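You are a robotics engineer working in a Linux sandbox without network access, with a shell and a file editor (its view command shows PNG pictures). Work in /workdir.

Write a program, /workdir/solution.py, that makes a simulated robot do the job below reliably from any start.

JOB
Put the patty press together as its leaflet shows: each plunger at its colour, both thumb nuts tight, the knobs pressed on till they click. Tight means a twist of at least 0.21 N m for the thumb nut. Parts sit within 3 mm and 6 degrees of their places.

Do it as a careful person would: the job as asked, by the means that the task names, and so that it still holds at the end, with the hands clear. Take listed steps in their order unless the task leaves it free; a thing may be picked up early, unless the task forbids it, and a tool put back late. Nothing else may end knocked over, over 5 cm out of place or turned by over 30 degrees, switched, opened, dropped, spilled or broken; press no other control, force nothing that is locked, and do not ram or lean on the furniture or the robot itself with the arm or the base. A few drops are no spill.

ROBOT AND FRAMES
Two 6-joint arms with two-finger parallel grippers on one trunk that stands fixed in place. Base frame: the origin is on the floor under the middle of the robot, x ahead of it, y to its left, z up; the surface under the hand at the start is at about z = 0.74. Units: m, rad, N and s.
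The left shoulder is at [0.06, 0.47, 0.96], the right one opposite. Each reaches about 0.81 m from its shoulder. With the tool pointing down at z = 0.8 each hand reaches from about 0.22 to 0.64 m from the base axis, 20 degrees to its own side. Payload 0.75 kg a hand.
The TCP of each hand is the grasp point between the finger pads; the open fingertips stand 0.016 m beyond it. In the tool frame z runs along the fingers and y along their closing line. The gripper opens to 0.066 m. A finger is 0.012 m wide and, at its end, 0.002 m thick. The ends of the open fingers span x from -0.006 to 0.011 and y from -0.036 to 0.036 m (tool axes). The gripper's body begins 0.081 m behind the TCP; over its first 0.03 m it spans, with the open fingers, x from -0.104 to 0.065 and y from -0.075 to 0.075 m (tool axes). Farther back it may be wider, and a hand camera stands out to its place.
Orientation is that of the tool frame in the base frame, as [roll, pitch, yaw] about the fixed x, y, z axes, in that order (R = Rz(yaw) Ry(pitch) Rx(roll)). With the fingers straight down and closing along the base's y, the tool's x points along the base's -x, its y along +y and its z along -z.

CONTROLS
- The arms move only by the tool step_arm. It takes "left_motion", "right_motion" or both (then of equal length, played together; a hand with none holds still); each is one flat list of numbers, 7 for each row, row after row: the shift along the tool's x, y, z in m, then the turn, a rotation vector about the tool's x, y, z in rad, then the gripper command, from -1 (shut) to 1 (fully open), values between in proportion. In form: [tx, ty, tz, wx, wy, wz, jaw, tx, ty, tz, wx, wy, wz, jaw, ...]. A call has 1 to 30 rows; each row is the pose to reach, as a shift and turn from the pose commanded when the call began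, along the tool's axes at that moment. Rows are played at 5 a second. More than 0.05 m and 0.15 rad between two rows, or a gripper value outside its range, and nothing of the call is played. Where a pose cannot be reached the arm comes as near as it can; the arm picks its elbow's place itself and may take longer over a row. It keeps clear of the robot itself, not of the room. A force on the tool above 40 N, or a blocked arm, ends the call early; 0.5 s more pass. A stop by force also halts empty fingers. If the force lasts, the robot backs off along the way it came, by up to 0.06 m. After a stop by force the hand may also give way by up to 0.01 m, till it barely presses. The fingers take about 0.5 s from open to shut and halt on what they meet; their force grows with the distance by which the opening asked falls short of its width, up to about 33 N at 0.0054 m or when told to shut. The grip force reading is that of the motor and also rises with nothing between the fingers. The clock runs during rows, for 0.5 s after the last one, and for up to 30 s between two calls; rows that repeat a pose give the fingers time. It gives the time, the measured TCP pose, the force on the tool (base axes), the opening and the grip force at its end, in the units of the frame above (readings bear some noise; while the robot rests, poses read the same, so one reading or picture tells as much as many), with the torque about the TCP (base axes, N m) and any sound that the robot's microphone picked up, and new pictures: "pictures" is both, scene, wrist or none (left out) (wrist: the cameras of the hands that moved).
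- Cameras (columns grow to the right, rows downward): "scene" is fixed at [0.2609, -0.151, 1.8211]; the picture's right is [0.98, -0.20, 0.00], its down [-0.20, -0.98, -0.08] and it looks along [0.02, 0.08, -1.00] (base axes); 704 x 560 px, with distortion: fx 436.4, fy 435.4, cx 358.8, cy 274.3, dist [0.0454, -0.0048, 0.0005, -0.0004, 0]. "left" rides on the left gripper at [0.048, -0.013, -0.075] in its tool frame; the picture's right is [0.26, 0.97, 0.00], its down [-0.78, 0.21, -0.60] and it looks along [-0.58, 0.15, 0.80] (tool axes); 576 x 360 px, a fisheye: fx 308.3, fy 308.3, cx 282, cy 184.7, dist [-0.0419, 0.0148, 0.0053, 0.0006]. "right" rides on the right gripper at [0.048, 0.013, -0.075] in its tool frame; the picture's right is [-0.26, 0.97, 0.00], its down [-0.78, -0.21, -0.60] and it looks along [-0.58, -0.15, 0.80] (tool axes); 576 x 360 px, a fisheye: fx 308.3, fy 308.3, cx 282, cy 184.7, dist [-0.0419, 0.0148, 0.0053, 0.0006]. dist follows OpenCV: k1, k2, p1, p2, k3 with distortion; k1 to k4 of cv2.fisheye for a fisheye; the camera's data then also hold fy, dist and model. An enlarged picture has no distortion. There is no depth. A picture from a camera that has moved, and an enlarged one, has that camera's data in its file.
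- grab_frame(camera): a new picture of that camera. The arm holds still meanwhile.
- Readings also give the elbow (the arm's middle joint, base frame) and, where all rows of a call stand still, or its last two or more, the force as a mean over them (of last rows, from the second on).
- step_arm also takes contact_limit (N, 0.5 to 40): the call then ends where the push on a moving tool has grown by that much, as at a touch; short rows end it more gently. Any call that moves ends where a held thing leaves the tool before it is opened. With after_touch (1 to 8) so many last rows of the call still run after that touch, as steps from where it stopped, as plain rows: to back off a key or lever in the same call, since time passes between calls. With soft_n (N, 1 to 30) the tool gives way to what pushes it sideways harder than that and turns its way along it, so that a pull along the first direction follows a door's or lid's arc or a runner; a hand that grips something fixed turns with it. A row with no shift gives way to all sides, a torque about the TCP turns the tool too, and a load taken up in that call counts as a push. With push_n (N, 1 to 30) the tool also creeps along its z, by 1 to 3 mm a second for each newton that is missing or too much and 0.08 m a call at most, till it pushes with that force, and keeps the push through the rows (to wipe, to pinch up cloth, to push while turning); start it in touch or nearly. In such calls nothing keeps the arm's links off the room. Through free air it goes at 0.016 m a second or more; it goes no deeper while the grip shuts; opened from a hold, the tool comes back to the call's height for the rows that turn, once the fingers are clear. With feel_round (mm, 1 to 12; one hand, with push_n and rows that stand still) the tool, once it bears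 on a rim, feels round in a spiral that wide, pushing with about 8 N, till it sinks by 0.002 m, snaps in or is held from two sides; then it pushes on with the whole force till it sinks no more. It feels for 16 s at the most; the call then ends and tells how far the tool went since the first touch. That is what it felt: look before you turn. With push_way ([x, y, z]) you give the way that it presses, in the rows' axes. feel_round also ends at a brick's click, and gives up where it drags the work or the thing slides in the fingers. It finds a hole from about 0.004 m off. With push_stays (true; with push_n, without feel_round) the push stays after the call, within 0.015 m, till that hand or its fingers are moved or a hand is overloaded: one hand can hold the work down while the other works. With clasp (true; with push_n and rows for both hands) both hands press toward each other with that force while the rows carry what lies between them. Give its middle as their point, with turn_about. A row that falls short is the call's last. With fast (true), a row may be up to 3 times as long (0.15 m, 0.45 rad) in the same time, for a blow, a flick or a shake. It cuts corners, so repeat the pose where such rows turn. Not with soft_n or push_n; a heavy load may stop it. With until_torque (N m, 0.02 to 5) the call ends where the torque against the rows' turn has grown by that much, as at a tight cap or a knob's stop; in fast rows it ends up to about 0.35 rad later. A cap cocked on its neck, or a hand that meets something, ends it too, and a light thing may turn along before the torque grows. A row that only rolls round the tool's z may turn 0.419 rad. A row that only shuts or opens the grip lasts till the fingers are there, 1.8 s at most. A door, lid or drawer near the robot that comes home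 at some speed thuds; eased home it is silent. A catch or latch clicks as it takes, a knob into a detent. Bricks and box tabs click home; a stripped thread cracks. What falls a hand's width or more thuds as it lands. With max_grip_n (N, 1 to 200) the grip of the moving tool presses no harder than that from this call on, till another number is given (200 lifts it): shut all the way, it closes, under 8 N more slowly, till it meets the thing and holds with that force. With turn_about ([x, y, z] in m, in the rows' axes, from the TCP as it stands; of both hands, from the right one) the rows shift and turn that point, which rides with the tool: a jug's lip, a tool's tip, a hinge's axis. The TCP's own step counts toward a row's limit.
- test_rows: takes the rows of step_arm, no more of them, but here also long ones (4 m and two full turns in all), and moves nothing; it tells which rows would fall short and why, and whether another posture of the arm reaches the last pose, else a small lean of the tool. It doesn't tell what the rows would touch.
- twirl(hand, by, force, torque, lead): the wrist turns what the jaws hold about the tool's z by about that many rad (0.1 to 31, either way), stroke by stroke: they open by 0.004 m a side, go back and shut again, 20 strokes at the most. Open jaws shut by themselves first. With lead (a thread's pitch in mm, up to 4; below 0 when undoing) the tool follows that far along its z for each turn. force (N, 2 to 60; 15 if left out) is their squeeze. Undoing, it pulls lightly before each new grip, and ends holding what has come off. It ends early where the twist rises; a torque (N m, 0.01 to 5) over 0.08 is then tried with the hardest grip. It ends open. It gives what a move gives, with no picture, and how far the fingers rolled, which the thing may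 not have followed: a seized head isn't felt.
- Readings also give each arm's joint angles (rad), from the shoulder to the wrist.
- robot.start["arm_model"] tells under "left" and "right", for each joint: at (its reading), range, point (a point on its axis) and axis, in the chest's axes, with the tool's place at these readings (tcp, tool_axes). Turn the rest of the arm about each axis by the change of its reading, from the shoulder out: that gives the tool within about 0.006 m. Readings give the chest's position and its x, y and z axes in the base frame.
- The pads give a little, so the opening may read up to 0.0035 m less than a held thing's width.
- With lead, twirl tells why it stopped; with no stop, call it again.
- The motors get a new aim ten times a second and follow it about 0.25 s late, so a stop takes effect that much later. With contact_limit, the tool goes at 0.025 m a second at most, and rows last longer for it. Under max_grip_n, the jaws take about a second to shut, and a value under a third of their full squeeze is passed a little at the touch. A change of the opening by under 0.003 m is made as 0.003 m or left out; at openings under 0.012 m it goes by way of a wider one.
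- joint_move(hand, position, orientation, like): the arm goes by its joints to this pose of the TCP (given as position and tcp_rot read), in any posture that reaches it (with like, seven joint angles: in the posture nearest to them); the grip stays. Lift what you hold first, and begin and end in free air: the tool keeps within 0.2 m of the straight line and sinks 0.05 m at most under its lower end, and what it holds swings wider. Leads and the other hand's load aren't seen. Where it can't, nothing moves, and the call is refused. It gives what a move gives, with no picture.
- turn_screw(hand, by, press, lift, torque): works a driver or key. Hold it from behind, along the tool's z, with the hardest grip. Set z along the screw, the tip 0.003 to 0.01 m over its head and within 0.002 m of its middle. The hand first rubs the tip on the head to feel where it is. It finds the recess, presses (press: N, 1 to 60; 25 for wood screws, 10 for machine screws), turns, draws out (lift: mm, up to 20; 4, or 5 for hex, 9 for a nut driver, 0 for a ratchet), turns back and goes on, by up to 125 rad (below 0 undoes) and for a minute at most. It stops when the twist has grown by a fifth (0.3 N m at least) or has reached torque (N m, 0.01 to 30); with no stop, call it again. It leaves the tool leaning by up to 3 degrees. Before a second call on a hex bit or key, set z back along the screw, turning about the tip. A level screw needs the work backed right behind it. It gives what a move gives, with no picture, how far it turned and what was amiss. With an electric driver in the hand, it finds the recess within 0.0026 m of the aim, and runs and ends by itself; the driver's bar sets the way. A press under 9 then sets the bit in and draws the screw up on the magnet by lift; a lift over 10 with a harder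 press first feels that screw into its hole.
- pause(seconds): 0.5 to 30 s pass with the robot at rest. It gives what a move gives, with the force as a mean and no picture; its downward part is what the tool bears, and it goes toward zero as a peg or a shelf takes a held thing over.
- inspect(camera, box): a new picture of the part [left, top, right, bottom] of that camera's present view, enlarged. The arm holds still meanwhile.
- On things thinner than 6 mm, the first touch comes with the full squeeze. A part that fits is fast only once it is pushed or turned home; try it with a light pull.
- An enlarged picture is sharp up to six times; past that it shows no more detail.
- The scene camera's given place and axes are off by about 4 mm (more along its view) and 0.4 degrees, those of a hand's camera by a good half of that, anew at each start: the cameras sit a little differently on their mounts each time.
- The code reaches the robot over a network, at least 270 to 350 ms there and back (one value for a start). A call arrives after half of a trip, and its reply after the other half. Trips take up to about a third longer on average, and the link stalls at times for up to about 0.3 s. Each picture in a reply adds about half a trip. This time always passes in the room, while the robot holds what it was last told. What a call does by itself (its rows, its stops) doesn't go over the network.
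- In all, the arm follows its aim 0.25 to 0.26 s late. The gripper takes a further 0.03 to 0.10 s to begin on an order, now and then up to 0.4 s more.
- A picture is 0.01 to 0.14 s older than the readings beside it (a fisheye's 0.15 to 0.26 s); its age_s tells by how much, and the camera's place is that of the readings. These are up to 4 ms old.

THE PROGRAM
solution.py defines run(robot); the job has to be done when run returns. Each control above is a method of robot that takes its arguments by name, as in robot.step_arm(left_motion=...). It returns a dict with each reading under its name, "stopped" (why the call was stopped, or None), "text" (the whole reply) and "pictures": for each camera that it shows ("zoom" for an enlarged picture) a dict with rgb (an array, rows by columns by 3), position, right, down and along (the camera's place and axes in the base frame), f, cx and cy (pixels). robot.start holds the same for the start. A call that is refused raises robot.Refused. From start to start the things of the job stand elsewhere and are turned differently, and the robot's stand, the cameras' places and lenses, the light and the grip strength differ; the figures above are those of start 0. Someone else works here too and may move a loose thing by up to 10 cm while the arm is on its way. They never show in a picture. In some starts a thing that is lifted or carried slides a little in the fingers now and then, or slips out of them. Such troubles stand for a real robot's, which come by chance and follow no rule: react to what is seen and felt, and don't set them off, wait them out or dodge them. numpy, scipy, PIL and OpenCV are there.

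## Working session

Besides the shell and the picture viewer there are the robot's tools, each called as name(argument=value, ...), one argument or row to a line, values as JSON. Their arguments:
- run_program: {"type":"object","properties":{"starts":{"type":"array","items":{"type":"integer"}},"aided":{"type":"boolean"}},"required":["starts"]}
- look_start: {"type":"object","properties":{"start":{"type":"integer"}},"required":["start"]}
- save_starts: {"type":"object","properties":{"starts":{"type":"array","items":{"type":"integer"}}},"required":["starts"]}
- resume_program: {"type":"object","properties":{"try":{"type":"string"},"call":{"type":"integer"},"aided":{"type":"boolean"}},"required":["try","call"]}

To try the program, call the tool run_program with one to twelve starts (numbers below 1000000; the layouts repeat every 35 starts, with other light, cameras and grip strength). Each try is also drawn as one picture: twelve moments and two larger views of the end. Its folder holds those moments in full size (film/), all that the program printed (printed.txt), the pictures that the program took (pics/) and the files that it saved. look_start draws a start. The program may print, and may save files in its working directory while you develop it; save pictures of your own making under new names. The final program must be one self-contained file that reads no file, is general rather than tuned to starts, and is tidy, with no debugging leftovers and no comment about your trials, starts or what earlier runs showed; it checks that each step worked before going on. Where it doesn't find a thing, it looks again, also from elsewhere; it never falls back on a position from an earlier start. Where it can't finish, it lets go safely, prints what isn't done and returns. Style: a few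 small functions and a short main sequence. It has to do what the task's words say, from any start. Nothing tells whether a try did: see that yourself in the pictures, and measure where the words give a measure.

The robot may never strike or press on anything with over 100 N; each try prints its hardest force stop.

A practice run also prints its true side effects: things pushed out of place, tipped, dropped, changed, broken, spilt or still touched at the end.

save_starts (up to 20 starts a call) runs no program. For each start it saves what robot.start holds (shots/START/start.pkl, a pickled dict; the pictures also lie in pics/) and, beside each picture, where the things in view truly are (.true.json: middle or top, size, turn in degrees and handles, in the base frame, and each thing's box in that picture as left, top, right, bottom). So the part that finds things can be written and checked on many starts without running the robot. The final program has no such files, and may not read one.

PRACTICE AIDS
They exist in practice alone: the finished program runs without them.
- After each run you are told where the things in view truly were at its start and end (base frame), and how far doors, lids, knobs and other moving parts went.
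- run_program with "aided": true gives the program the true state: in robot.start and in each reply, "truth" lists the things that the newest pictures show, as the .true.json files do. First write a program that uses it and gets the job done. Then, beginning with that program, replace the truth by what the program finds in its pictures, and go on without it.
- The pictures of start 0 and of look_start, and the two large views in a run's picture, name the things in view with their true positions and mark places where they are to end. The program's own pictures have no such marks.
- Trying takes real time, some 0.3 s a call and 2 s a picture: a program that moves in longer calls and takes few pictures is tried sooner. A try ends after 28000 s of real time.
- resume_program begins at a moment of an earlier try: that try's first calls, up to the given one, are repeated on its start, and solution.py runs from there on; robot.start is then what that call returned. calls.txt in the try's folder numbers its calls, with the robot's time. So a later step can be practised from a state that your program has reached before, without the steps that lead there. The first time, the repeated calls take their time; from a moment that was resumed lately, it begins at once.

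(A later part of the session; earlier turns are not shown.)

```bash
cd /workdir; cat src/a_geom.py src/b_shapes.py src/c_vision.py
```

```text
"""Assembles the patty press as its leaflet shows.

The scene camera maps the parts. Each hand finds its own true pose by fitting that map to its camera's
pictures, and is steered joint by joint with its sag and friction allowed for.
"""
from collections import namedtuple
from itertools import permutations, product

import cv2
import numpy as np
from scipy.spatial import ConvexHull
from scipy.spatial.transform import Rotation

MM, DEG = 1e-3, np.pi / 180
TABLE = 0.74
UP = np.array([0.0, 0.0, 1.0])
inv, norm = np.linalg.inv, np.linalg.norm


class Failed(Exception):
    """A step that could not be done."""


class Missed(Exception):
    """A thing was not where the map or the hand should have it."""


# ---------------------------------------------------------------- poses

def turn(vector):
    return cv2.Rodrigues(np.array(vector, float))[0]


def turn_of(matrix):
    return Rotation.from_matrix(matrix).as_rotvec()


def pose(position=(0, 0, 0), axes=np.eye(3)):
    result = np.eye(4)
    result[:3, :3], result[:3, 3] = axes, position
    return result


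def carry(frame, points):
    return np.asarray(points, float) @ frame[:3, :3].T + frame[:3, 3]


def shifted(frame, by):
    return pose(by) @ frame


def backed(tool, by):
    return tool @ pose([0, 0, -by])


def twist(six, pivot):
    """The motion that turns by six[3:] about the pivot and then shifts by six[:3]."""
    axes = turn(six[3:])
    return pose(pivot + six[:3] - axes @ pivot, axes)


def gap(start, end):
    """The shift and the turn from one pose to another, in the base's axes."""
    return np.r_[end[:3, 3] - start[:3, 3], turn_of(end[:3, :3] @ start[:3, :3].T)]


def tilt_of(frame):
    return np.arccos(np.clip(frame[2, 2], -1, 1))


# ---------------------------------------------------------------- shapes (given in mm)

def round_shape(*profile, at=0.0, sides=40):
    """The corners of a convex turned shape, from (radius, height) pairs."""
    angle = np.arange(sides) * 2 * np.pi / sides
    return MM * np.concatenate([np.c_[r * np.cos(angle), at + r * np.sin(angle), z + 0 * angle] for r, z in profile])


def box_shape(xs, ys, zs):
    return MM * np.array([(x, y, z) for x in xs for y in ys for z in zs], float)


class Solid:
    """A convex shape, which may have a bore along its z."""

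    def __init__(self, corners, bore=0.0):
        hull = ConvexHull(corners)
        self.corners, self.planes, self.bore = corners, np.unique(hull.equations.round(7), axis=0), bore
        self.middle = corners.mean(0)
        self.reach = norm(corners - self.middle, axis=1).max()
        skin = np.linspace(corners[hull.simplices], corners[np.roll(hull.simplices, 1, 1)], 2 + int(self.reach / (3 * MM)))
        skin = skin[::-1].reshape(-1, 3)
        self.skin = skin[np.unique(np.round(skin / (5 * MM)), axis=0, return_index=True)[1]]

    def distance(self, points):
        """How near the nearest of the points comes to the solid, at the least."""
        near = points[norm(points - self.middle, axis=1) < self.reach + 0.04]
        return (near @ self.planes[:, :3].T + self.planes[:, 3]).max(1).min(initial=0.04)

    def blocks(self, eye, points, margin):
        """Which lines of sight, ending a little short of their points, pass through the solid grown by margin."""
        rays = points - eye
        length = norm(rays, axis=1)
        hit = norm(np.cross(rays, self.middle - eye), axis=1) < (self.reach + 2 * abs(margin)) * length
        slope = rays[hit] @ self.planes[:, :3].T
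        with np.errstate(divide='ignore', invalid='ignore'):
            cut = (margin - self.planes[:, 3] - self.planes[:, :3] @ eye) / slope
        enter = np.where(slope < 0, cut, 0).max(1, initial=0)
        leave = np.where(slope >= 0, cut, 1).min(1, initial=1)
        leave = np.minimum(leave, 1 - max(0, 3 * margin) / length[hit])
        widest = np.maximum(*(norm(eye[:2] + share.clip(0, 1)[:, None] * rays[hit, :2], axis=1) for share in (enter, leave)))
        hit[hit] = (enter < leave) & (widest >= (self.bore - margin) * (margin < 0))
        return hit


PLATE, PEG_TOP, POST_TOP = 14, 22, 97
PEGS, POSTS = (66, 0, -66), (118, -118)
COLOURS = ('red', 'yellow', 'green')
FINGERTIP = np.r_[box_shape((-2.6, 7.3), (0.2, 2), (16.9,)), box_shape((-19.5, 16.4), (4.9, 23.3), (-30,))]
BODIES = {
    'disc': [round_shape((22.6, 0), (23.3, 0.7), (23.3, 14), (22.3, 15))],
    'ring': [round_shape((27.8, 0), (27.8, 42))],
    'plunger': [round_shape((21.8, 0), (23.2, 1.5), (23.2, 12.4), (22.4, 13.3)),
                round_shape((5.8, 13), (5.8, 93), (5, 94), sides=16),
                round_shape((3.9, 93.5), (3.9, 103), (2.8, 104), sides=16)],
    'spacer': [round_shape((10.8, 0), (11.3, 0.5), (11.3, 54.5), (10.8, 55), sides=24)],
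    'bar': [box_shape((-16, 16), (-135, 135), (0, 12))],
    'nut': [round_shape((14.75, 5), (14.75, 15))],
    'knob': [round_shape((11.6, 0), (11.6, 13), sides=24),
             round_shape((17, 12.5), (17.8, 13.3), (17.8, 22.3), (16.5, 23.6), (9, 26))],
    'base': [box_shape((-47.5, 47.5), (-135, 135), (0, PLATE))]
    + [round_shape((5, PLATE), (5, 78), (4, POST_TOP - 1), (3, POST_TOP), at=y, sides=12) for y in POSTS]
    + [round_shape((4, PLATE), (4, PEG_TOP - 1), (3, PEG_TOP), at=y, sides=12) for y in PEGS],
    'tip': [FINGERTIP],
    'finger': [FINGERTIP, np.r_[box_shape((-19.5, 16.4), (5, 24), (-29,)), box_shape((-12, 12), (39,), (-29,)),
                                box_shape((-23, 23), (6, 37), (-43,)), box_shape((-30, 28), (4, 42), (-81,))]],
    'hand': [box_shape((-25, 25), (-75, 75), (-105, -81)), box_shape((-104, 0), (-22, 22), (-135, -83)),
             box_shape((0, 66), (-30, 30), (-100, -70)), box_shape((-32, 32), (-30, 30), (-230, -81))],
}
SOLIDS = {kind: [Solid(corners, 24.1 * MM * (kind == 'ring')) for corners in shapes] for kind, shapes in BODIES.items()}
FACES = {
    'ring': [(round_shape((27.8, 42)), 'grey'), (round_shape((24.1, 42)), '-grey')],
    'nut': [(round_shape((4.3, 15), sides=20), 'hole')],
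    'base': [(box_shape((-47.5, 47.5), (-135, 135), (PLATE,)), 'grey')],
}
# From near by, shiny parts show no steady colour, but these borders show as steps of any kind.
SHINY = {
    'ring': BODIES['ring'] + [round_shape((27.8, 42)), round_shape((24.1, 42)), round_shape((24.1, 0))],
    'spacer': BODIES['spacer'] + [round_shape((6, 55), sides=20)],
    'bar': BODIES['bar'] + [box_shape((-16, 16), (-135, 135), (12,))]
    + [round_shape((6.9 if y in PEGS else 5.5, 12), at=y, sides=20) for y in PEGS + POSTS],
}


NEAR = 0.3


class Part:
    """A rigid thing, with its frame under the middle of its foot."""

    def __init__(self, kind, tone, frame, labels=()):
        self.kind, self.tone, self.frame, self.labels = kind, tone, frame, labels
        self.solids = SOLIDS[kind]
        self.fitted, self.fast, self.moves, self.origin = False, False, 0, frame

    def __str__(self):
        return f'{self.tone} {self.kind}' if self.tone in COLOURS else self.kind

    @property
    def place(self):
        return self.frame[:3, 3]

    @property
    def corners(self):
        return carry(self.frame, np.concatenate([solid.corners for solid in self.solids]))

    @property
    def height(self):
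        return max(solid.corners[:, 2].max() for solid in self.solids)

    def outlines(self, eye):
        """Convex shapes whose borders show in a picture, each with the tone inside it."""
        if self.kind in SHINY and norm(eye - self.place) < NEAR:
            return [(corners, 'any') for corners in SHINY[self.kind]]
        shapes = [] if self.tone == 'grey' else [(solid.corners, self.tone) for solid in self.solids]
        labels = [(box_shape((-44.9, -32.3), (y - 25, y + 25), (PLATE,)), tone) for y, tone in zip(PEGS, self.labels)]
        return shapes + FACES.get(self.kind, []) + labels


# ---------------------------------------------------------------- pictures

WOOD = np.array([1.0, 0.81, 0.58])
EDGE_WEIGHT = 0.25


def ramp(value, low, high):
    return np.clip((value - low) / (high - low), 0, 1)


def likeness(rgb, tone):
    """How much colours, scaled so that the table reads as WOOD, look like a tone (0 to 1)."""
    if tone[0] == '-':
        return 1 - likeness(rgb, tone[1:])
    red, green, blue = np.moveaxis(np.maximum(rgb, 0) + 0.03, -1, 0)
    warm, cool = np.log(red / green), np.log(blue / green)
    if tone == 'teal':
        return ramp(warm, 0.0, -0.45) * ramp(cool, -0.45, -0.25) * ramp(cool, 0.35, 0.2)
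    if tone == 'green':
        return ramp(warm, 0.0, -0.45) * ramp(cool, -0.15, -0.35)
    if tone == 'blue':
        return ramp(warm, 0.0, -0.35) * ramp(cool, 0.1, 0.3)
    if tone == 'red':
        return ramp(warm, 0.35, 0.7) * ramp(cool, -0.55, -0.35)
    if tone in ('yellow', 'brass'):
        return ramp(cool, -0.42, -0.85 if tone == 'yellow' else -0.7) * ramp(warm, -0.2, 0) * ramp(red, 0.15, 0.35)
    if tone == 'grey':
        return ramp(cool, -0.3, -0.1) * ramp(abs(warm), 0.3, 0.15) * ramp(green, 0.15, 0.45)
    if tone == 'black':
        return ramp(red + green + blue, 1.6, 0.9) * ramp(abs(warm), 0.6, 0.4)
    if tone == 'hole':
        return ramp(red, 0.65, 0.3)
    return ramp(abs(warm - 0.21), 0.2, 0.1) * ramp(abs(cool + 0.37), 0.27, 0.17) * ramp(red, 0.25, 0.45)


def wood_colour(rgb, otherwise):
    pixels = rgb[::3, ::3].reshape(-1, 3) + 1.0
    warm, cool = np.log(pixels[:, 0] / pixels[:, 1]), np.log(pixels[:, 2] / pixels[:, 1])
    wood = (warm > 0.04) & (warm < 0.45) & (cool < -0.15) & (cool > -0.65) & (pixels[:, 0] > 60)
    return np.median(pixels[wood], axis=0) if wood.mean() > 0.08 else otherwise


class View:
    """A picture with its camera."""

    def __init__(self, picture, wood=140 * WOOD):
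        self.lens = picture
        self.frame = pose(picture['position'], Rotation.from_matrix(
            np.column_stack([picture['right'], picture['down'], picture['along']])).as_matrix())
        self.wood = wood_colour(picture['rgb'], wood)
        self.rgb = cv2.GaussianBlur((picture['rgb'] * (WOOD / self.wood)).astype(np.float32), (0, 0), 0.7)
        self.size = np.array(self.rgb.shape[1::-1])

    @property
    def eye(self):
        return self.frame[:3, 3]

    def project(self, points):
        x, y, z = np.moveaxis((points - self.eye) @ self.frame[:3, :3], -1, 0)
        lens, across = self.lens, np.hypot(x, y) + 1e-12
        if lens.get('model') == 'fisheye':
            angle = np.arctan2(across, z)
            scale = angle * np.polyval([*lens['dist'][::-1], 1], angle ** 2) / across
        else:
            scale = 1 / np.maximum(z, 1e-6)
            scale = scale * np.polyval([*lens.get('dist', (0, 0))[1::-1], 1], (across * scale) ** 2)
        return np.stack([lens['cx'] + lens['f'] * scale * x, lens['cy'] + lens.get('fy', lens['f']) * scale * y], -1)

    def covers(self, pixels, margin=0):
        return ((pixels >= margin) & (pixels <= self.size - 1 - margin)).all(-1)

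    def sample(self, pixels, image=None):
        grid = np.clip(pixels, -1, self.size).astype(np.float32)
        return cv2.remap(self.rgb if image is None else image, grid[..., 0], grid[..., 1], cv2.INTER_LINEAR,
                         borderMode=cv2.BORDER_REPLICATE)


def border(view, corners, spacing):
    """Points along a convex shape's border as the view sees it, and the same points nudged outward."""
    sight = corners.mean(0) - view.eye
    sight /= norm(sight)
    side = np.cross(sight, np.eye(3)[np.argmin(abs(sight))])
    side /= norm(side)
    rays = corners - view.eye
    if (rays @ sight).min() < 0.002:
        return np.zeros((2, 0, 3))
    flat = rays @ np.c_[side, np.cross(sight, side)] / (rays @ sight)[:, None]
    order = cv2.convexHull((1e3 * flat).astype(np.float32), returnPoints=False).ravel()
    start, end = rays[order], rays[np.roll(order, -1)]
    normal = np.cross(end, start)
    span = norm(normal, axis=1) / (norm(start, axis=1) * norm(end, axis=1)) * view.lens['f']
    total = np.r_[0, np.cumsum(span)]
    count = int(np.clip(total[-1] / spacing, 12, 400))
    along = np.interp((np.arange(count) + 0.5) / count * total[-1], total, np.arange(len(total)))
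    edge = along.astype(int)
    points = view.eye + start[edge] + (along - edge)[:, None] * (end - start)[edge]
    return np.array([points, points + 0.5 * MM * normal[edge] / norm(normal[edge], axis=1)[:, None]])


class Edges:
    """The borders of some parts that a view should show, given all things that may hide them."""

    def __init__(self, view, parts, things, spacing=4.0):
        found = [(border(view, carry(part.frame, corners), spacing), tone, index)
                 for index, part in enumerate(parts) for corners, tone in part.outlines(view.eye)]
        points, outside = np.concatenate([pair for pair, _, _ in found], axis=1)
        tones = np.concatenate([[tone] * pair.shape[1] for pair, tone, _ in found])
        owner = np.concatenate([[index] * pair.shape[1] for pair, _, index in found]).astype(int)
        shown = view.covers(view.project(points), 4)
        for thing in things:
            back = inv(thing.frame)
            own = owner == (parts.index(thing) if thing in parts else -1)
            for chosen, margin in ((own & shown, -0.2 * MM), (~own & shown, 1.0 * MM)):
                for solid in thing.solids if chosen.any() else ():
                    shown[chosen] &= ~solid.blocks(carry(back, view.eye), carry(back, points[chosen]), margin)
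            alike = shown & (tones == thing.tone) & (thing.tone != 'grey')
            for solid in thing.solids if alike.any() else ():
                shown[alike] &= ~solid.blocks(carry(back, view.eye), carry(back, 3 * outside[alike] - 2 * view.eye), 0)
        self.points, self.outside, self.tones, self.owner = points[shown], outside[shown], tones[shown], owner[shown]

    def in_picture(self, view, motion):
        pixels = view.project(carry(motion, self.points))
        normals = view.project(carry(motion, self.outside)) - pixels
        return pixels, normals / (norm(normals, axis=1)[:, None] + 1e-12)

    def search(self, view, motion, reach):
        """Looks across each border for the step out of its tone; gives pixels, normals and strengths."""
        pixels, normals = self.in_picture(view, motion)
        steps = np.arange(-np.ceil(reach) - 2.5, np.ceil(reach) + 2.6, 0.5)
        line = view.sample(pixels[:, None] + steps[:, None] * normals[:, None])
        like = np.zeros(line.shape[:2])
        for tone in set(self.tones) - {'any'}:
            like[self.tones == tone] = likeness(line[self.tones == tone], tone)
        slope = norm(line[:, 6:-4] - line[:, 4:-6], axis=2)
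        drop = np.where(self.tones[:, None] == 'any', ramp(slope, 0.02, 0.1), np.clip(like[:, 1:-9] - like[:, 9:-1], 0, 1))
        steps, rows = steps[5:-5], np.arange(len(line))
        peak = np.pad((slope[:, 1:-1] >= slope[:, :-2]) & (slope[:, 1:-1] >= slope[:, 2:]), ((0, 0), (1, 1)))
        strength = peak * drop * ramp(slope, 0.01, 0.06)
        best = np.argmax(strength * slope ** 0.3 * (1 - 0.5 * (steps / steps[-1]) ** 2), axis=1).clip(1, len(steps) - 2)
        before, top, after = (slope[rows, best + k] for k in (-1, 0, 1))
        offset = steps[best] + 0.25 * np.clip((after - before) / (2 * top - before - after + 1e-9), -1, 1)
        found = pixels + offset[:, None] * normals
        return found, normals, ramp(strength[rows, best], 0.1, 0.5) * view.covers(found, 2)


class Fit:
    """The rigid motion about a pivot that brings parts onto their borders in some views.

    spread holds how far (m, rad) each of the six ways is expected to be off (0 holds that way fixed), or is the
    root of their covariance. support tells for each part how much of its expected border was found, seen how
    many points of it were expected, and doubt is the covariance that is left.
    """

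    def __init__(self, views, parts, things, pivot, spread, reaches=(8, 4, 2)):
        edges = [(view, Edges(view, parts, things)) for view in views]
        edges = [(view, edge) for view, edge in edges if len(edge.points)]
        self.spread = np.diag(spread) if np.ndim(spread) == 1 else spread
        self.pivot, self.amounts, self.doubt = pivot, np.zeros(6), self.spread @ self.spread.T
        self.seen, self.support = np.zeros(len(parts)), np.zeros(len(parts))
        if edges:
            for reach in reaches:
                found = [edge.search(view, self.motion, reach) for view, edge in edges]
                for width in (reach / 2, reach / 3, reach / 4):
                    misfit, strength = self.improve(edges, found, max(width, 0.5))
            owner = np.concatenate([edge.owner for _, edge in edges])
            self.seen = np.bincount(owner, minlength=len(parts))
            self.support = np.bincount(owner, strength * (abs(misfit) < 1.5), len(parts)) / np.maximum(self.seen, 1)

    @property
    def motion(self):
        return twist(self.spread @ self.amounts, self.pivot)

    @property
    def quality(self):
        return self.support @ self.seen / self.seen.sum() if self.seen.sum() >= 12 else 0.0

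    def improve(self, edges, found, width):
        def misfit_at(amounts):
            motion = twist(self.spread @ amounts, self.pivot)
            return np.concatenate([((view.project(carry(motion, edge.points)) - pixels) * normals).sum(1)
                                   for (view, edge), (pixels, normals, _) in zip(edges, found)])
        misfit, strength = misfit_at(self.amounts), np.concatenate([strength for _, _, strength in found])
        slopes = np.stack([(misfit_at(self.amounts + 1e-4 * way) - misfit) * 1e4 for way in np.eye(6)], 1)
        weight = EDGE_WEIGHT * strength / (1 + (misfit / (2 * width)) ** 2) ** 2
        cover = inv(slopes.T @ (weight[:, None] * slopes) + np.eye(6))
        step = -cover @ (slopes.T @ (weight * misfit) + self.amounts)
        self.amounts, self.doubt = self.amounts + step, self.spread @ cover @ self.spread.T
        return misfit + slopes @ step, strength


def best_fit(*arguments):
    """The best of some fits that search ever farther from the expected borders, the nearer the likelier."""
    fits = [Fit(*arguments, reaches) for reaches in ((3, 2, 2), (6, 4, 3, 2), (13, 8, 5, 3, 2))]
    return max(fits, key=lambda fit: fit.quality - 0.01 * fit.amounts @ fit.amounts)


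def best_guess(view, parts, things, pivot, guesses):
    """Of many motions (rows of six), the one that lays the parts' borders best onto the picture."""
    edges = Edges(view, parts, things, spacing=10.0)
    if not len(edges.points):
        return np.eye(4)
    _, normals = edges.in_picture(view, np.eye(4))
    moved = np.einsum('gij,nj->gni', Rotation.from_rotvec(guesses[:, 3:]).as_matrix(), edges.points - pivot) + pivot + guesses[:, None, :3]
    pixels, score = view.project(moved), np.zeros(len(guesses))
    for tone in set(edges.tones) - {'any'}:
        like, pick = cv2.GaussianBlur(likeness(view.rgb, tone).astype(np.float32), (0, 0), 2.0), edges.tones == tone
        at, out = pixels[:, pick], 3 * normals[pick]
        score += ((view.sample(at - out, like) - view.sample(at + out, like)) * view.covers(at)).sum(1)
    return twist(guesses[np.argmax(score)], pivot)


def grid(*ranges):
    """All combinations of (half width, step) ranges; 0 stands for a way that is held."""
    axes = [np.arange(-r[0], r[0] + 1e-9, r[1]) if r else [0.0] for r in ranges]
    return np.stack(np.meshgrid(*axes, indexing='ij'), -1).reshape(-1, len(axes))
```

```bash
cd /workdir; cat src/d_survey.py src/e_arm.py
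```

```text
# ---------------------------------------------------------------- finding the parts from above

CELL = 1.5 * MM
ON_TABLE = (5 * MM, 5 * MM, 0, 0, 0, 0)
# kind, tone, how many, and the heights and the radius (mm) of its widest round
ROUND_PARTS = [('disc', 'teal', 3, (10,), 23.5), ('ring', 'grey', 3, (42,), 28), ('spacer', 'black', 2, (3, 53), 11),
               *[('plunger', tone, 1, (8,), 23.5) for tone in COLOURS],
               *[('knob', tone, 1, (20,), 18) for tone in COLOURS], ('nut', 'brass', 2, (15,), 15)]


class Plan:
    """Views flattened onto level planes over a rectangle of the table."""

    def __init__(self, views, low, high):
        self.views = views
        self.xy = np.stack(np.meshgrid(*[np.arange(a, b, CELL) for a, b in zip(low, high)], indexing='ij'), -1)

    def likeness(self, tone, height):
        points = np.dstack([self.xy, np.full(self.xy.shape[:2], TABLE + height * MM)])
        rgb = np.zeros(points.shape, np.float32)
        for view in self.views:
            pixels = view.project(points)
            rgb = np.where(view.covers(pixels, 1)[..., None], view.sample(pixels), rgb)
        return likeness(rgb, tone).astype(np.float32)

    def peaks(self, score, count, apart):
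        score = score.copy()
        for _ in range(count):
            at = np.unravel_index(np.argmax(score), score.shape)
            if score[at] > 0.15:
                yield self.xy[at], score[at]
            score[norm(self.xy - self.xy[at], axis=2) < apart] = 0


def band_mean(image, inner, outer):
    """The mean over a round band (mm) about each cell of a plan."""
    span = np.arange(-int(outer * MM / CELL) - 1, int(outer * MM / CELL) + 2) * CELL / MM
    distance = np.hypot(span[:, None], span)
    kernel = ((distance >= inner) & (distance <= outer)).astype(np.float32)
    return cv2.filter2D(image, -1, kernel / kernel.sum())


def round_score(plan, kind, tone, height, radius):
    like = plan.likeness(tone, height)
    if kind == 'ring':
        score = (band_mean(like, 25.3, 27.7) - band_mean(like, 30, 34)) * band_mean(plan.likeness('hole', height), 0, 18)
    elif kind == 'nut':
        score = (band_mean(like, 6, 14) - band_mean(like, 18, 22)) * band_mean(plan.likeness('hole', height), 0, 2.5)
    else:
        score = np.minimum(band_mean(like, 0, radius / 2), band_mean(like, 0.75 * radius, radius - 1))
        score -= band_mean(like, radius + 1.5, radius + 5.5)
    return score * ramp(band_mean(plan.likeness('wood', 0), radius + 5, radius + 25), 0.15, 0.45)


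def settle(views, part, things, spread=ON_TABLE, reaches=(5, 3, 2)):
    """Moves a part's frame onto its borders in the views and tells how much of them was found."""
    fit = Fit(views, [part], things, part.place.copy(), spread, reaches)
    part.frame = fit.motion @ part.frame
    return fit.quality


def long_blobs(plan, mask, length, width):
    """The frames of the mask's patches that are about this long and wide (mm)."""
    for contour in cv2.findContours(mask.astype(np.uint8), cv2.RETR_EXTERNAL, cv2.CHAIN_APPROX_NONE)[0]:
        corners = plan.xy[0, 0] + CELL * cv2.boxPoints(cv2.minAreaRect(contour))[:, ::-1]
        short, long = sorted([corners[1] - corners[0], corners[2] - corners[1]], key=norm)
        if abs(norm(long) / MM - length) < 0.12 * length and abs(norm(short) / MM - width) < 0.3 * width + 3:
            yield pose([*corners.mean(0), TABLE], turn(UP * np.arctan(-long[0] / (long[1] + 1e-9))))


def find_base(views, plan):
    """The base, from its row of three coloured labels."""
    tones = [plan.likeness(tone, PLATE) for tone in COLOURS]
    row = cv2.morphologyEx(cv2.morphologyEx(1.0 * (sum(tones) > 0.5), cv2.MORPH_OPEN, np.ones((3, 3))),
                           cv2.MORPH_CLOSE, np.ones((15, 15)))
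    found = []
    for frame in long_blobs(plan, row, 182, 13):
        for half_turn in (0, np.pi):
            middle = frame @ pose(axes=turn(UP * half_turn)) @ pose([39 * MM, 0, 0])
            spots = (carry(middle, [(-39 * MM, y * MM, 0) for y in PEGS])[:, :2] - plan.xy[0, 0]) / CELL
            labels = [COLOURS[np.argmax([like[tuple(spot.round().astype(int))] for like in tones])] for spot in spots]
            base = Part('base', 'grey', middle, labels)
            if len(set(labels)) == 3:
                found.append((settle(views, base, [base], (5 * MM, 5 * MM, 0, 0, 0, 3 * DEG)), base))
    return max(found, key=lambda pair: pair[0]) if found else (0, None)


def find_loose(views, plan, known):
    """The loose parts that stand upright in the plan, apart from the known things."""
    parts = []
    for frame in long_blobs(plan, plan.likeness('blue', 6) > 0.5, 270, 34):
        bar = Part('bar', 'blue', frame)
        if all(thing.kind != 'bar' for thing in known + parts) and settle(views, bar, known + [bar], (5 * MM, 5 * MM, 0, 0, 0, 3 * DEG)) > 0.5:
            parts.append(bar)
    for kind, tone, count, heights, radius in ROUND_PARTS:
        count -= sum((thing.kind, thing.tone) == (kind, tone) for thing in known)
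        scores, found = np.min([round_score(plan, kind, tone, height, radius) for height in heights], 0), []
        for xy, score in plan.peaks(scores, count and count + 4, 1.5 * radius * MM):
            part = Part(kind, tone, pose([*xy, TABLE]))
            if not any(overlap(part, other) for other in known + parts):
                found.append((settle(views, part, known + parts + [part]), score, part))
        found.sort(key=lambda entry: -entry[0] * entry[1])
        if DEBUG: print(kind, tone, [(round(float(s), 2), round(float(t), 2)) for s, t, _ in found])  # dev
        parts += [part for support, _, part in found[:count] if support > 0.4]
    return parts


def overlap(part, other):
    """Whether a part's middle lies within another thing's outline, seen from above."""
    return cv2.pointPolygonTest(cv2.convexHull(other.corners[:, :2].astype(np.float32)), tuple(part.place[:2]), True) > -5 * MM


# ---------------------------------------------------------------- the arms

SHOULDERS = {'left': np.array([0.06, 0.47, 0.96]), 'right': np.array([0.06, -0.47, 0.96])}
UPPER, CRANK, FORE, HAND = np.hypot(0.05955, 0.3), np.arctan2(0.05955, 0.3), 0.3, 0.1997
AXES = np.eye(3)[[2, 1, 1, 2, 1, 2]]
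LINKS = np.array([(0, 0, 0), (0.05955, 0, 0.3), (0, 0, FORE), (0, 0, 0), (0, 0, HAND), (0, 0, 0)])
LOWEST, HIGHEST = np.array([(-2.9, 2.9), (-1.7, 1.22), (CRANK + 0.42, 2.9), (-2.0, 2.0), (0.2, 2.12), (-2.92, 2.92)]).T
STIFFNESS = np.array([70.0, 265.0, 230.0, 30.0, 75.0, 20.0])
WIDEST, PINCH, TIP = 0.066, np.array([2, 0, 10]) * MM, np.array([2.3, 0, 16.9]) * MM


def chain(shoulder, joints):
    """The frame after each link; the last one is the tool's."""
    frames = [pose(shoulder)]
    for angle, axis, link in zip(joints, AXES, LINKS):
        axes = turn(axis * angle)
        frames.append(frames[-1] @ pose(axes @ link, axes))
    return frames[1:]


def jacobian(shoulder, joints):
    frames = np.array(chain(shoulder, joints))
    axes = np.einsum('nij,nj->ni', frames[:, :3, :3], AXES)
    return np.c_[np.cross(axes, frames[-1, :3, 3] - np.r_[[shoulder], frames[:-1, :3, 3]]), axes].T


def solve(shoulder, tool):
    """The joint angles for a pose of the tool, with the elbow up; out of reach, the elbow comes out straight."""
    x, y, z = wrist = tool[:3, 3] - HAND * tool[:3, 2] - shoulder
    bend = np.arccos(np.clip((wrist @ wrist - UPPER ** 2 - FORE ** 2) / (2 * UPPER * FORE), -1, 1))
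    heading = np.arctan2(y, x)
    upper = np.arctan2(np.hypot(x, y), z) - np.arctan2(FORE * np.sin(bend), UPPER + FORE * np.cos(bend))
    rest = turn((0, -upper - bend, 0)) @ turn((0, 0, -heading)) @ tool[:3, :3]
    return np.array([heading, upper - CRANK, bend + CRANK, np.arctan2(rest[1, 2], rest[0, 2]),
                     np.arccos(np.clip(rest[2, 2], -1, 1)), np.arctan2(rest[2, 1], -rest[2, 0])])


def sag_and_play(joints):
    """How far each joint hangs past its command, and how far friction holds it off that."""
    fore = FORE * np.sin(joints[1] + joints[2])
    out = UPPER * np.sin(joints[1] + CRANK) + fore
    return (np.array([0, 0.043 * out, 0.031 * fore + 0.013 * np.sin(joints[1] + joints[2] + joints[4]), 0, 0, 0]),
            np.array([0.0044, 0.0015 + 0.0217 * out, 0.005, 0.0014, 0.001, 0.0046]))


class Arm:
    """What is known of one arm. Its error holds six joint offsets and a shift, which turn readings into the map's poses."""

    def __init__(self, side, reply):
        self.side, self.shoulder = side, SHOULDERS[side]
        self.error, self.doubt = np.zeros(9), np.diag(np.square([0.02, 0.02, 0.02, 0.05, 0.05, 0.05] + [0.008] * 3))
        self.opening, self.load, self.held, self.grip, self.jolted = WIDEST, 0.0, None, None, True
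        self.lens_shifts, self.wood, self.seen_at = [], 140 * WOOD, None
        self.read(reply)
        self.command = self.reading

    def read(self, reply):
        axes = Rotation.from_euler('xyz', reply[f'{self.side}_tcp_rot']).as_matrix()
        self.reading, self.width = pose(reply[f'{self.side}_position'], axes), reply[f'{self.side}_width']
        self.joints, self.torque = solve(self.shoulder, self.reading), np.array(reply[f'{self.side}_wrist_torque'])

    @property
    def tool(self):
        return self.tool_at(self.joints)

    def tool_at(self, joints):
        return shifted(chain(self.shoulder, joints + self.error[:6])[-1], self.error[6:])

    def joints_for(self, tool):
        return solve(self.shoulder, shifted(tool, -self.error[6:])) - self.error[:6]

    def reaches(self, tool, spare=0.0):
        joints = self.joints_for(tool)
        return np.all((joints > LOWEST + spare) & (joints < HIGHEST - spare))

    def drawn_in(self, tool):
        """The pose, drawn level toward the shoulder as far as needed to reach it."""
        inward = (self.shoulder - tool[:3, 3]) * (1, 1, 0)
        for _ in range(60):
            if self.joints_for(tool)[2] > LOWEST[2]:
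                break
            tool = shifted(tool, 0.004 * inward)
        return tool

    def give(self, joints, force):
        """How far the joints give under a force at the tool."""
        return jacobian(self.shoulder, joints)[:3].T @ force / STIFFNESS

    def commands(self, path, pushes):
        """The poses to command so that the joints follow a path while the tool pushes with these forces.

        Each joint is led by its friction the way it goes; the last pose lets the lead go.
        """
        way, before, result = np.zeros(6), self.joints, []
        for index, (joints, push) in enumerate(zip(path, pushes)):
            way = np.clip(way + (joints - before) / 0.0015, -1, 1) * (index < len(path) - 1)
            sag, play = sag_and_play(joints)
            aim = joints - sag + play * way + self.give(joints, push + self.load * UP)
            result.append(chain(self.shoulder, np.clip(aim, LOWEST - 0.1, HIGHEST))[-1])
            before = joints
        return result

    def weigh(self, aim):
        """Learns what the hand bears from how far it hangs under its aim."""
        drop = (self.tool_at(aim) - self.tool)[2, 3]
        self.load += 0.7 * np.clip(drop / (jacobian(self.shoulder, aim)[2] @ self.give(aim, UP)), -3, 3)
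        self.load = np.clip(self.load, -3, 6)

    def fingers(self, tool, width):
        return [Part('finger', 'black', tool @ np.diag([1, side, 1, 1]) @ pose([0, width / 2, 0])) for side in (1, -1)]

    def body(self, tool, width):
        return self.fingers(tool, width) + [Part('hand', 'black', tool)]


def eased(length, step):
    """Shares of a way, one for each row, that start and end gently and never step farther than this."""
    count = int(np.ceil(length / step))
    speeds = np.r_[0.3, 0.7, np.ones(count - 2), 0.7, 0.3] if count > 2 else np.ones(count + 1)
    return np.cumsum(speeds) / speeds.sum()


def joint_path(arm, stops):
    """Rows of joint angles through some stops."""
    path = []
    for start, end in zip(stops, stops[1:]):
        sweep = [jacobian(arm.shoulder, joints) @ (end - start) for joints in (start, (start + end) / 2, end)]
        length = max(max(norm(six[:3]) / 0.033, norm(six[3:]) / 0.115) for six in sweep)
        path += [start + share * (end - start) for share in eased(length, 1.0)] if length > 0.02 else [end]
    return path


def line_paths(arms, ends, step, spin=0.08):
    """Rows of joint angles for each arm, that take the points between the fingertips along straight lines together."""
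    sixes = [gap(arm.tool @ pose(PINCH), end @ pose(PINCH)) for arm, end in zip(arms, ends)]
    shares = eased(max(max(norm(six[:3]) / step, norm(six[3:]) / spin) for six in sixes), 1.0)
    return [[arm.joints_for(arm.drawn_in(twist(share * six, carry(arm.tool, PINCH)) @ arm.tool)) for share in shares]
            for arm, six in zip(arms, sixes)]


def short_steps(rows):
    """The rows of poses (one for each arm) that follow the first, with more between those that lie too far apart."""
    for starts, ends in zip(rows, rows[1:]):
        sixes = [gap(start, end) for start, end in zip(starts, ends)]
        count = 1 + int(max(max(norm(six[:3]) / 0.047, norm(six[3:]) / 0.14) for six in sixes))
        for share in np.arange(1, count + 1) / count:
            yield [twist(share * six, start[:3, 3]) @ start for start, six in zip(starts, sixes)]


class Body:
    """The robot's calls, in terms of the arms."""

    def __init__(self, robot):
        self.robot, self.heard = robot, ''
        self.arms = [Arm(side, robot.start) for side in SHOULDERS]

    def call(self, name, **arguments):
        reply = getattr(self.robot, name)(**arguments)
        self.heard += str(reply.get('heard') or '')
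        for arm in self.arms:
            arm.read(reply)
        if extra := [l for l in reply['text'].splitlines() if not l.startswith(('left', 'right', 'chest', 'time'))]: log('TEXT', extra)  # dev
        return reply

    def joint_move(self, arm, reading):
        self.call('joint_move', hand=arm.side, position=reading[:3, 3].tolist(),
                  orientation=Rotation.from_matrix(reading[:3, :3]).as_euler('xyz').tolist())
        arm.command, arm.jolted = reading, False

    def play(self, arms, paths, pushes=None, look=False):
        """Plays rows of joint angles, one path for each arm, and comes to rest at their ends."""
        paths = [list(path) + [path[-1]] * 3 for path in paths]
        pushes = np.zeros((len(paths[0]), 3)) if pushes is None else list(pushes) + [pushes[-1]] * 3
        plans = list(short_steps(np.stack([[arm.command, *arm.commands(path, pushes)] for arm, path in zip(arms, paths)], 1)))
        calls = np.array_split(plans, -(-len(plans) // 30))
        for rows in calls:
            motions = {f'{arm.side}_motion': [float(x) for command in rows[:, index] for x in self.row(arm, command)]
                       for index, arm in enumerate(arms)}
            reply = self.call('step_arm', pictures='wrist' if look and rows is calls[-1] else 'none', **motions)
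            for arm, command in zip(arms, rows[-1]):
                arm.command = arm.commands([arm.joints], [0 * UP])[0] if reply['stopped'] else command
                arm.jolted |= bool(reply['stopped'])
            if reply['stopped']:
                raise Missed(reply['stopped'])
        return reply

    @staticmethod
    def row(arm, command):
        step = inv(arm.command) @ command
        return [*step[:3, 3], *turn_of(step[:3, :3]), max(-1.0, 2 * arm.opening / WIDEST - 1)]

    def move(self, arms, ends, step=0.012, look=False):
        """A straight move through free air."""
        paths = line_paths(arms, ends, step)
        reply = self.play(arms, paths, look=look)
        for arm, path in zip(arms, paths):
            arm.weigh(path[-1])
        return reply

    def align(self, arms, ends, within=0.6 * MM):
        """Moves till the readings put each tool right over its end."""
        for _ in range(5):
            self.move(arms, ends, 0.008)
            misses = np.array([gap(arm.tool, end) for arm, end in zip(arms, ends)])
            if norm(misses[:, :2], axis=1).max() < within and abs(misses[:, 2]).max() < 3 * within:
                break
        log('align', _, misses * 1e3, [arm.load for arm in arms])  # dev

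    def set_jaws(self, arms, opening):
        for arm in arms:
            arm.opening = opening
        return self.call('step_arm', pictures='none',
                         **{f'{arm.side}_motion': self.row(arm, arm.command) * 3 for arm in arms})
```

```bash
cd /workdir; cat src/f_plan.py src/g_sight.py
```

```text
# ---------------------------------------------------------------- planning grasps and routes

# kind: its width across the grip, the grip's height over its foot and the opening to come and go with (mm)
GRIPS = {'disc': (47, 10.5, 62), 'ring': (56, 29, 66), 'plunger': (12, 50, 30), 'spacer': (23, 41, 37),
         'bar': (32, 9, 48), 'nut': (30, 11, 42), 'knob': (36, 19, 50)}
GRIPS = {kind: namedtuple('Grip', 'width height opening')(*np.array(sizes) * MM) for kind, sizes in GRIPS.items()}
LEANS = sorted(np.arange(-63, 64, 7) * DEG, key=abs)
HEADINGS = np.arange(24) * 15 * DEG
BACKDROP, HOVER = (0.76, 0.35), 22 * MM
Hold = namedtuple('Hold', 'cost arm tool end', defaults=(np.inf, None, None, None))


def way_out(part, frame, tool):
    """How far the tool has to back off along its axis from a part at this frame to be clear over it or beside it."""
    grip, upright = GRIPS[part.kind], np.clip(-tool[:3, 2] @ frame[:3, 2], 0.1, 0.999)
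    return min((part.height - grip.height + 9 * MM) / upright, (grip.width / 2 + 14 * MM) / np.sqrt(1 - upright ** 2))


def cloud_of(things):
    return np.concatenate([carry(thing.frame, solid.skin) for thing in things for solid in thing.solids])


def clearance(pieces, cloud):
    """How near some moving pieces come to the cloud's points beside them, the table or the back of the bench."""
    nearest = 0.04
    for piece in pieces:
        corners = piece.corners
        points = carry(inv(piece.frame), cloud[cloud[:, 2] > corners[:, 2].min() - (piece.kind != 'finger') * 0.04])
        nearest = min(nearest, *(solid.distance(points) for solid in piece.solids))
        if piece.kind == 'hand':
            heights = corners[:, 2] - TABLE
            nearest = min(nearest, heights.min(), (BACKDROP[0] + BACKDROP[1] * heights - corners[:, 0]).min())
    return nearest


def grasp_pose(point, heading, lean):
    """The tool pinching a point with its closing line level; a positive lean has the camera behind the fingers."""
    axes = turn(UP * heading) @ turn((0, -lean, 0)) @ np.diag([-1.0, 1.0, -1.0])
    return pose(point - axes @ PINCH, axes)


class Stances:
    """The ways for an arm to hold a part with its foot at a frame, and up to rise over it, worked out lean by lean."""

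    def __init__(self, arm, part, frame, rise, cloud):
        self.arm, self.part, self.frame, self.rise, self.cloud, self.known = arm, part, frame, rise, cloud, {}
        self.point, self.headings = GRIPS[part.kind].height * UP, HEADINGS
        if part.kind == 'bar':
            side = np.sign(frame[1, 1] * arm.shoulder[1])
            self.point, self.headings = self.point + (0, side * POSTS[0] * MM, 0), [-side * np.pi / 2]

    def cost(self, tool):
        """How awkward it is to lift the part from this pose, and to come and go with open fingers."""
        arm, opening = self.arm, GRIPS[self.part.kind].opening
        ends = [shifted(tool, self.rise * UP), backed(tool, way_out(self.part, self.frame, tool) + 4 * MM)]
        if abs(tool[2, 1]) > 0.2 or tool[2, 2] > -0.4 or not all(arm.reaches(end, 0.02) for end in [tool, *ends]):
            return np.inf
        hover = backed(ends[1], HOVER)
        room = min(clearance(arm.body(stop, opening), self.cloud)
                   for stop in [tool] + [arm.drawn_in(hover)] * (not arm.reaches(hover))) / MM
        joints = np.array([arm.joints_for(end) for end in ends])
        tight = np.maximum(0, 0.25 - np.minimum(joints - LOWEST, HIGHEST - joints).min(0)) @ (0, 0, 7, 2, 2, 3)
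        return 3 * max(0, 1 - room / 16) ** 2 + tight if room > 2.5 else np.inf

    def at(self, lean):
        if lean not in self.known:
            tools = [self.frame @ grasp_pose(self.point, heading, lean) for heading in self.headings]
            self.known[lean] = [(cost, self.arm.joints_for(tool)[5], tool) for tool in tools if (cost := self.cost(tool)) < np.inf]
        return self.known[lean]


def screwed(tool, frame, angle):
    """The pose turned clockwise about the upright through a frame."""
    return twist(np.r_[0, 0, 0, -angle * UP], frame[:3, 3]) @ tool


class Strokes(Stances):
    """Stances from which the part can also be turned clockwise, the farther the better."""

    def stroke(self, tool):
        """The longest handy turn from a pose, and what it costs."""
        worst, best = 0.0, (np.inf, 0.0)
        for angle in HEADINGS[:10]:
            worst = max(worst, super().cost(screwed(tool, self.frame, angle)))
            if worst == np.inf:
                break
            best = min(best, (worst + 5 / angle, angle)) if angle > 0.6 else best
        return best

    def cost(self, tool):
        return self.stroke(tool)[0]


def best_hold(start, end):
    """The best way for one arm to take a part from one stance to another, with its foot in the camera's view."""
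    best, foot = Hold(), GRIPS[start.part.kind].height
    for lean in LEANS:
        price = (lean / (25 * DEG)) ** 2 + 0.3 * (lean < 0) + ramp(abs(foot * np.sin(lean) - 3 * MM), 0.022, 0.04) * 3
        if price < best.cost:
            for (cost, roll, tool), (end_cost, end_roll, end_tool) in product(start.at(lean), end.at(lean)):
                total = price + cost + end_cost + abs(roll - end_roll) * (0.1 + abs(lean))
                if total < best.cost:
                    best = Hold(total, start.arm, tool, end_tool)
    return best


def route(arm, end, cloud):
    """Rows of joint angles to a pose: up, across and down, no higher than needed to keep clear."""
    def room(joints):
        tool = arm.tool_at(joints)
        load = [Part(arm.held.kind, arm.held.tone, tool @ arm.grip)] if arm.held else []
        lowest = [piece.corners[:, 2].min() - TABLE for piece in load] + [tool[2, 3] - 0.017 - TABLE]
        pieces = arm.body(tool, max(arm.width, arm.opening))
        return min(*lowest, clearance(pieces + load, cloud), clearance(pieces[:2], cloud + 0.02 * UP))
    options = []
    for height in np.arange(min(arm.tool[2, 3], end[2, 3]), TABLE + 0.36, 0.02):
        stops = [arm.joints_for(arm.drawn_in(shifted(tool, max(0, height - tool[2, 3]) * UP))) for tool in (arm.tool, end)]
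        least = min(room(joints) for joints in np.linspace(*stops, 4 + int(norm(stops[1] - stops[0]) / 0.04)))
        options.append((least, stops))
        if least > 0.02:
            break
    least, stops = max(options, key=lambda option: option[0])
    log('route', least * 1e3, len(options))  # dev
    return joint_path(arm, [arm.joints, *stops, arm.joints_for(end)])
# ---------------------------------------------------------------- what a hand's camera tells

DRIFT = np.diag(np.square([0.002, 0.002, 0.002, 0.005, 0.005, 0.005] + [0.002] * 3))
SLIDE = np.array([2.5 * MM, 0.7 * MM, 2.5 * MM, 0.7 * DEG, 3 * DEG, 0.7 * DEG])
TURNED = grid(0, 0, 0, *[(8 * DEG, 1.33 * DEG)] * 3)


class Sight:
    """A hand camera's picture, tied to the arm's belief of where its tool is."""

    def __init__(self, arm, picture):
        self.arm, self.picture = arm, View(picture, arm.wood)
        self.mount, arm.wood = inv(arm.reading) @ self.picture.frame, self.picture.wood

    @property
    def view(self):
        shift = np.median([np.zeros(3), *self.arm.lens_shifts, *self.arm.lens_shifts], axis=0)
        self.picture.frame = self.arm.tool @ shifted(self.mount, shift)
        return self.picture

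    def hiders(self):
        arm = self.arm
        if arm.held:
            arm.held.frame = arm.tool @ arm.grip
        return arm.fingers(arm.tool, arm.width)

    def find_mount(self):
        """Learns from the fingertips how far the camera sits off its nominal place."""
        tool, fingers = self.arm.tool, self.hiders()
        tips = [Part('tip', 'black', finger.frame) for finger in fingers]
        fit = Fit([self.view], tips, [], tool[:3, 3], [2 * MM] * 3 + [0] * 3, (12, 8, 5, 3, 2))
        if fit.support.min() > 0.5:
            self.arm.lens_shifts.append((inv(fit.motion @ tool) @ self.view.frame - self.mount)[:3, 3])
        log('mount', fit.support, (inv(fit.motion @ tool) @ self.view.frame - self.mount)[:3, 3] * 1e3)  # dev

    def find_grip(self):
        """Measures how the held part sits in the fingers and tells how well it was seen."""
        arm, part = self.arm, self.arm.held
        spread = np.kron(np.eye(2), arm.tool[:3, :3]) * SLIDE
        before = arm.grip  # dev
        for _ in range(2):
            fit = best_fit([self.view], [part], self.hiders() + [part], carry(arm.tool, PINCH), spread)
            arm.grip = inv(arm.tool) @ fit.motion @ part.frame
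        log('grip', str(part), fit.quality, fit.seen, gap(arm.tool @ before, arm.tool @ arm.grip) * ([1e3] * 3 + [1 / DEG] * 3))  # dev
        return fit.quality

    def correct(self, motion):
        """Shares a motion of the map in the picture out among the arm's errors; gives their gain."""
        arm, seen = self.arm, inv(motion) @ self.arm.tool
        for _ in range(2):
            slopes = self.slopes()
            gain = arm.doubt @ slopes.T @ inv(slopes @ arm.doubt @ slopes.T)
            arm.error = arm.error + gain @ gap(arm.tool, seen)
        return gain

    def slopes(self):
        return np.c_[jacobian(self.arm.shoulder, self.arm.joints + self.arm.error[:6]), np.eye(6)[:, :3]]

    def locate(self, things, wide=False):
        """Corrects the arm's error so that the map lies on the picture; gives how well each thing was seen."""
        arm, marks = self.arm, [thing for thing in things if thing is not self.arm.held]
        before, tool = arm.error, arm.tool
        moved = 1.0 if arm.seen_at is None else min(1.0, 0.05 + norm(arm.joints - arm.seen_at))
        arm.doubt = arm.doubt + moved * DRIFT
        if wide:
            self.correct(best_guess(self.view, marks, self.hiders() + things, self.view.eye, TURNED))
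        for reaches in ((14, 8, 5), (4, 2, 2)):
            prior = self.slopes() @ arm.doubt @ self.slopes().T
            fit = Fit([self.view], marks, self.hiders() + things, arm.tool[:3, 3], np.linalg.cholesky(prior), reaches)
            gain = self.correct(fit.motion)
        log('locate', arm.side, fit.quality, fit.seen.sum(), gap(tool, arm.tool) * ([1e3] * 3 + [1 / DEG] * 3), np.sqrt(np.diag(fit.doubt)) * ([1e3] * 3 + [1 / DEG] * 3))  # dev
        if fit.quality < 0.35:
            arm.error = before
            return None
        arm.doubt, arm.seen_at = arm.doubt - gain @ (prior - fit.doubt) @ gain.T, arm.joints
        return {mark: support for mark, support, seen in zip(marks, fit.support, fit.seen) if seen > 25}

    def refit(self, part, things, spread, reaches=(10, 6, 3, 2)):
        """Moves a part's place on the map to where the picture shows it; tells how well it was seen."""
        before = part.frame
        quality = settle([self.view], part, self.hiders() + things, spread, reaches)
        log('refit', str(part), quality, gap(before, part.frame) * ([1e3] * 3 + [1 / DEG] * 3))  # dev
        if quality < 0.4:
            part.frame = before
        return quality
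```

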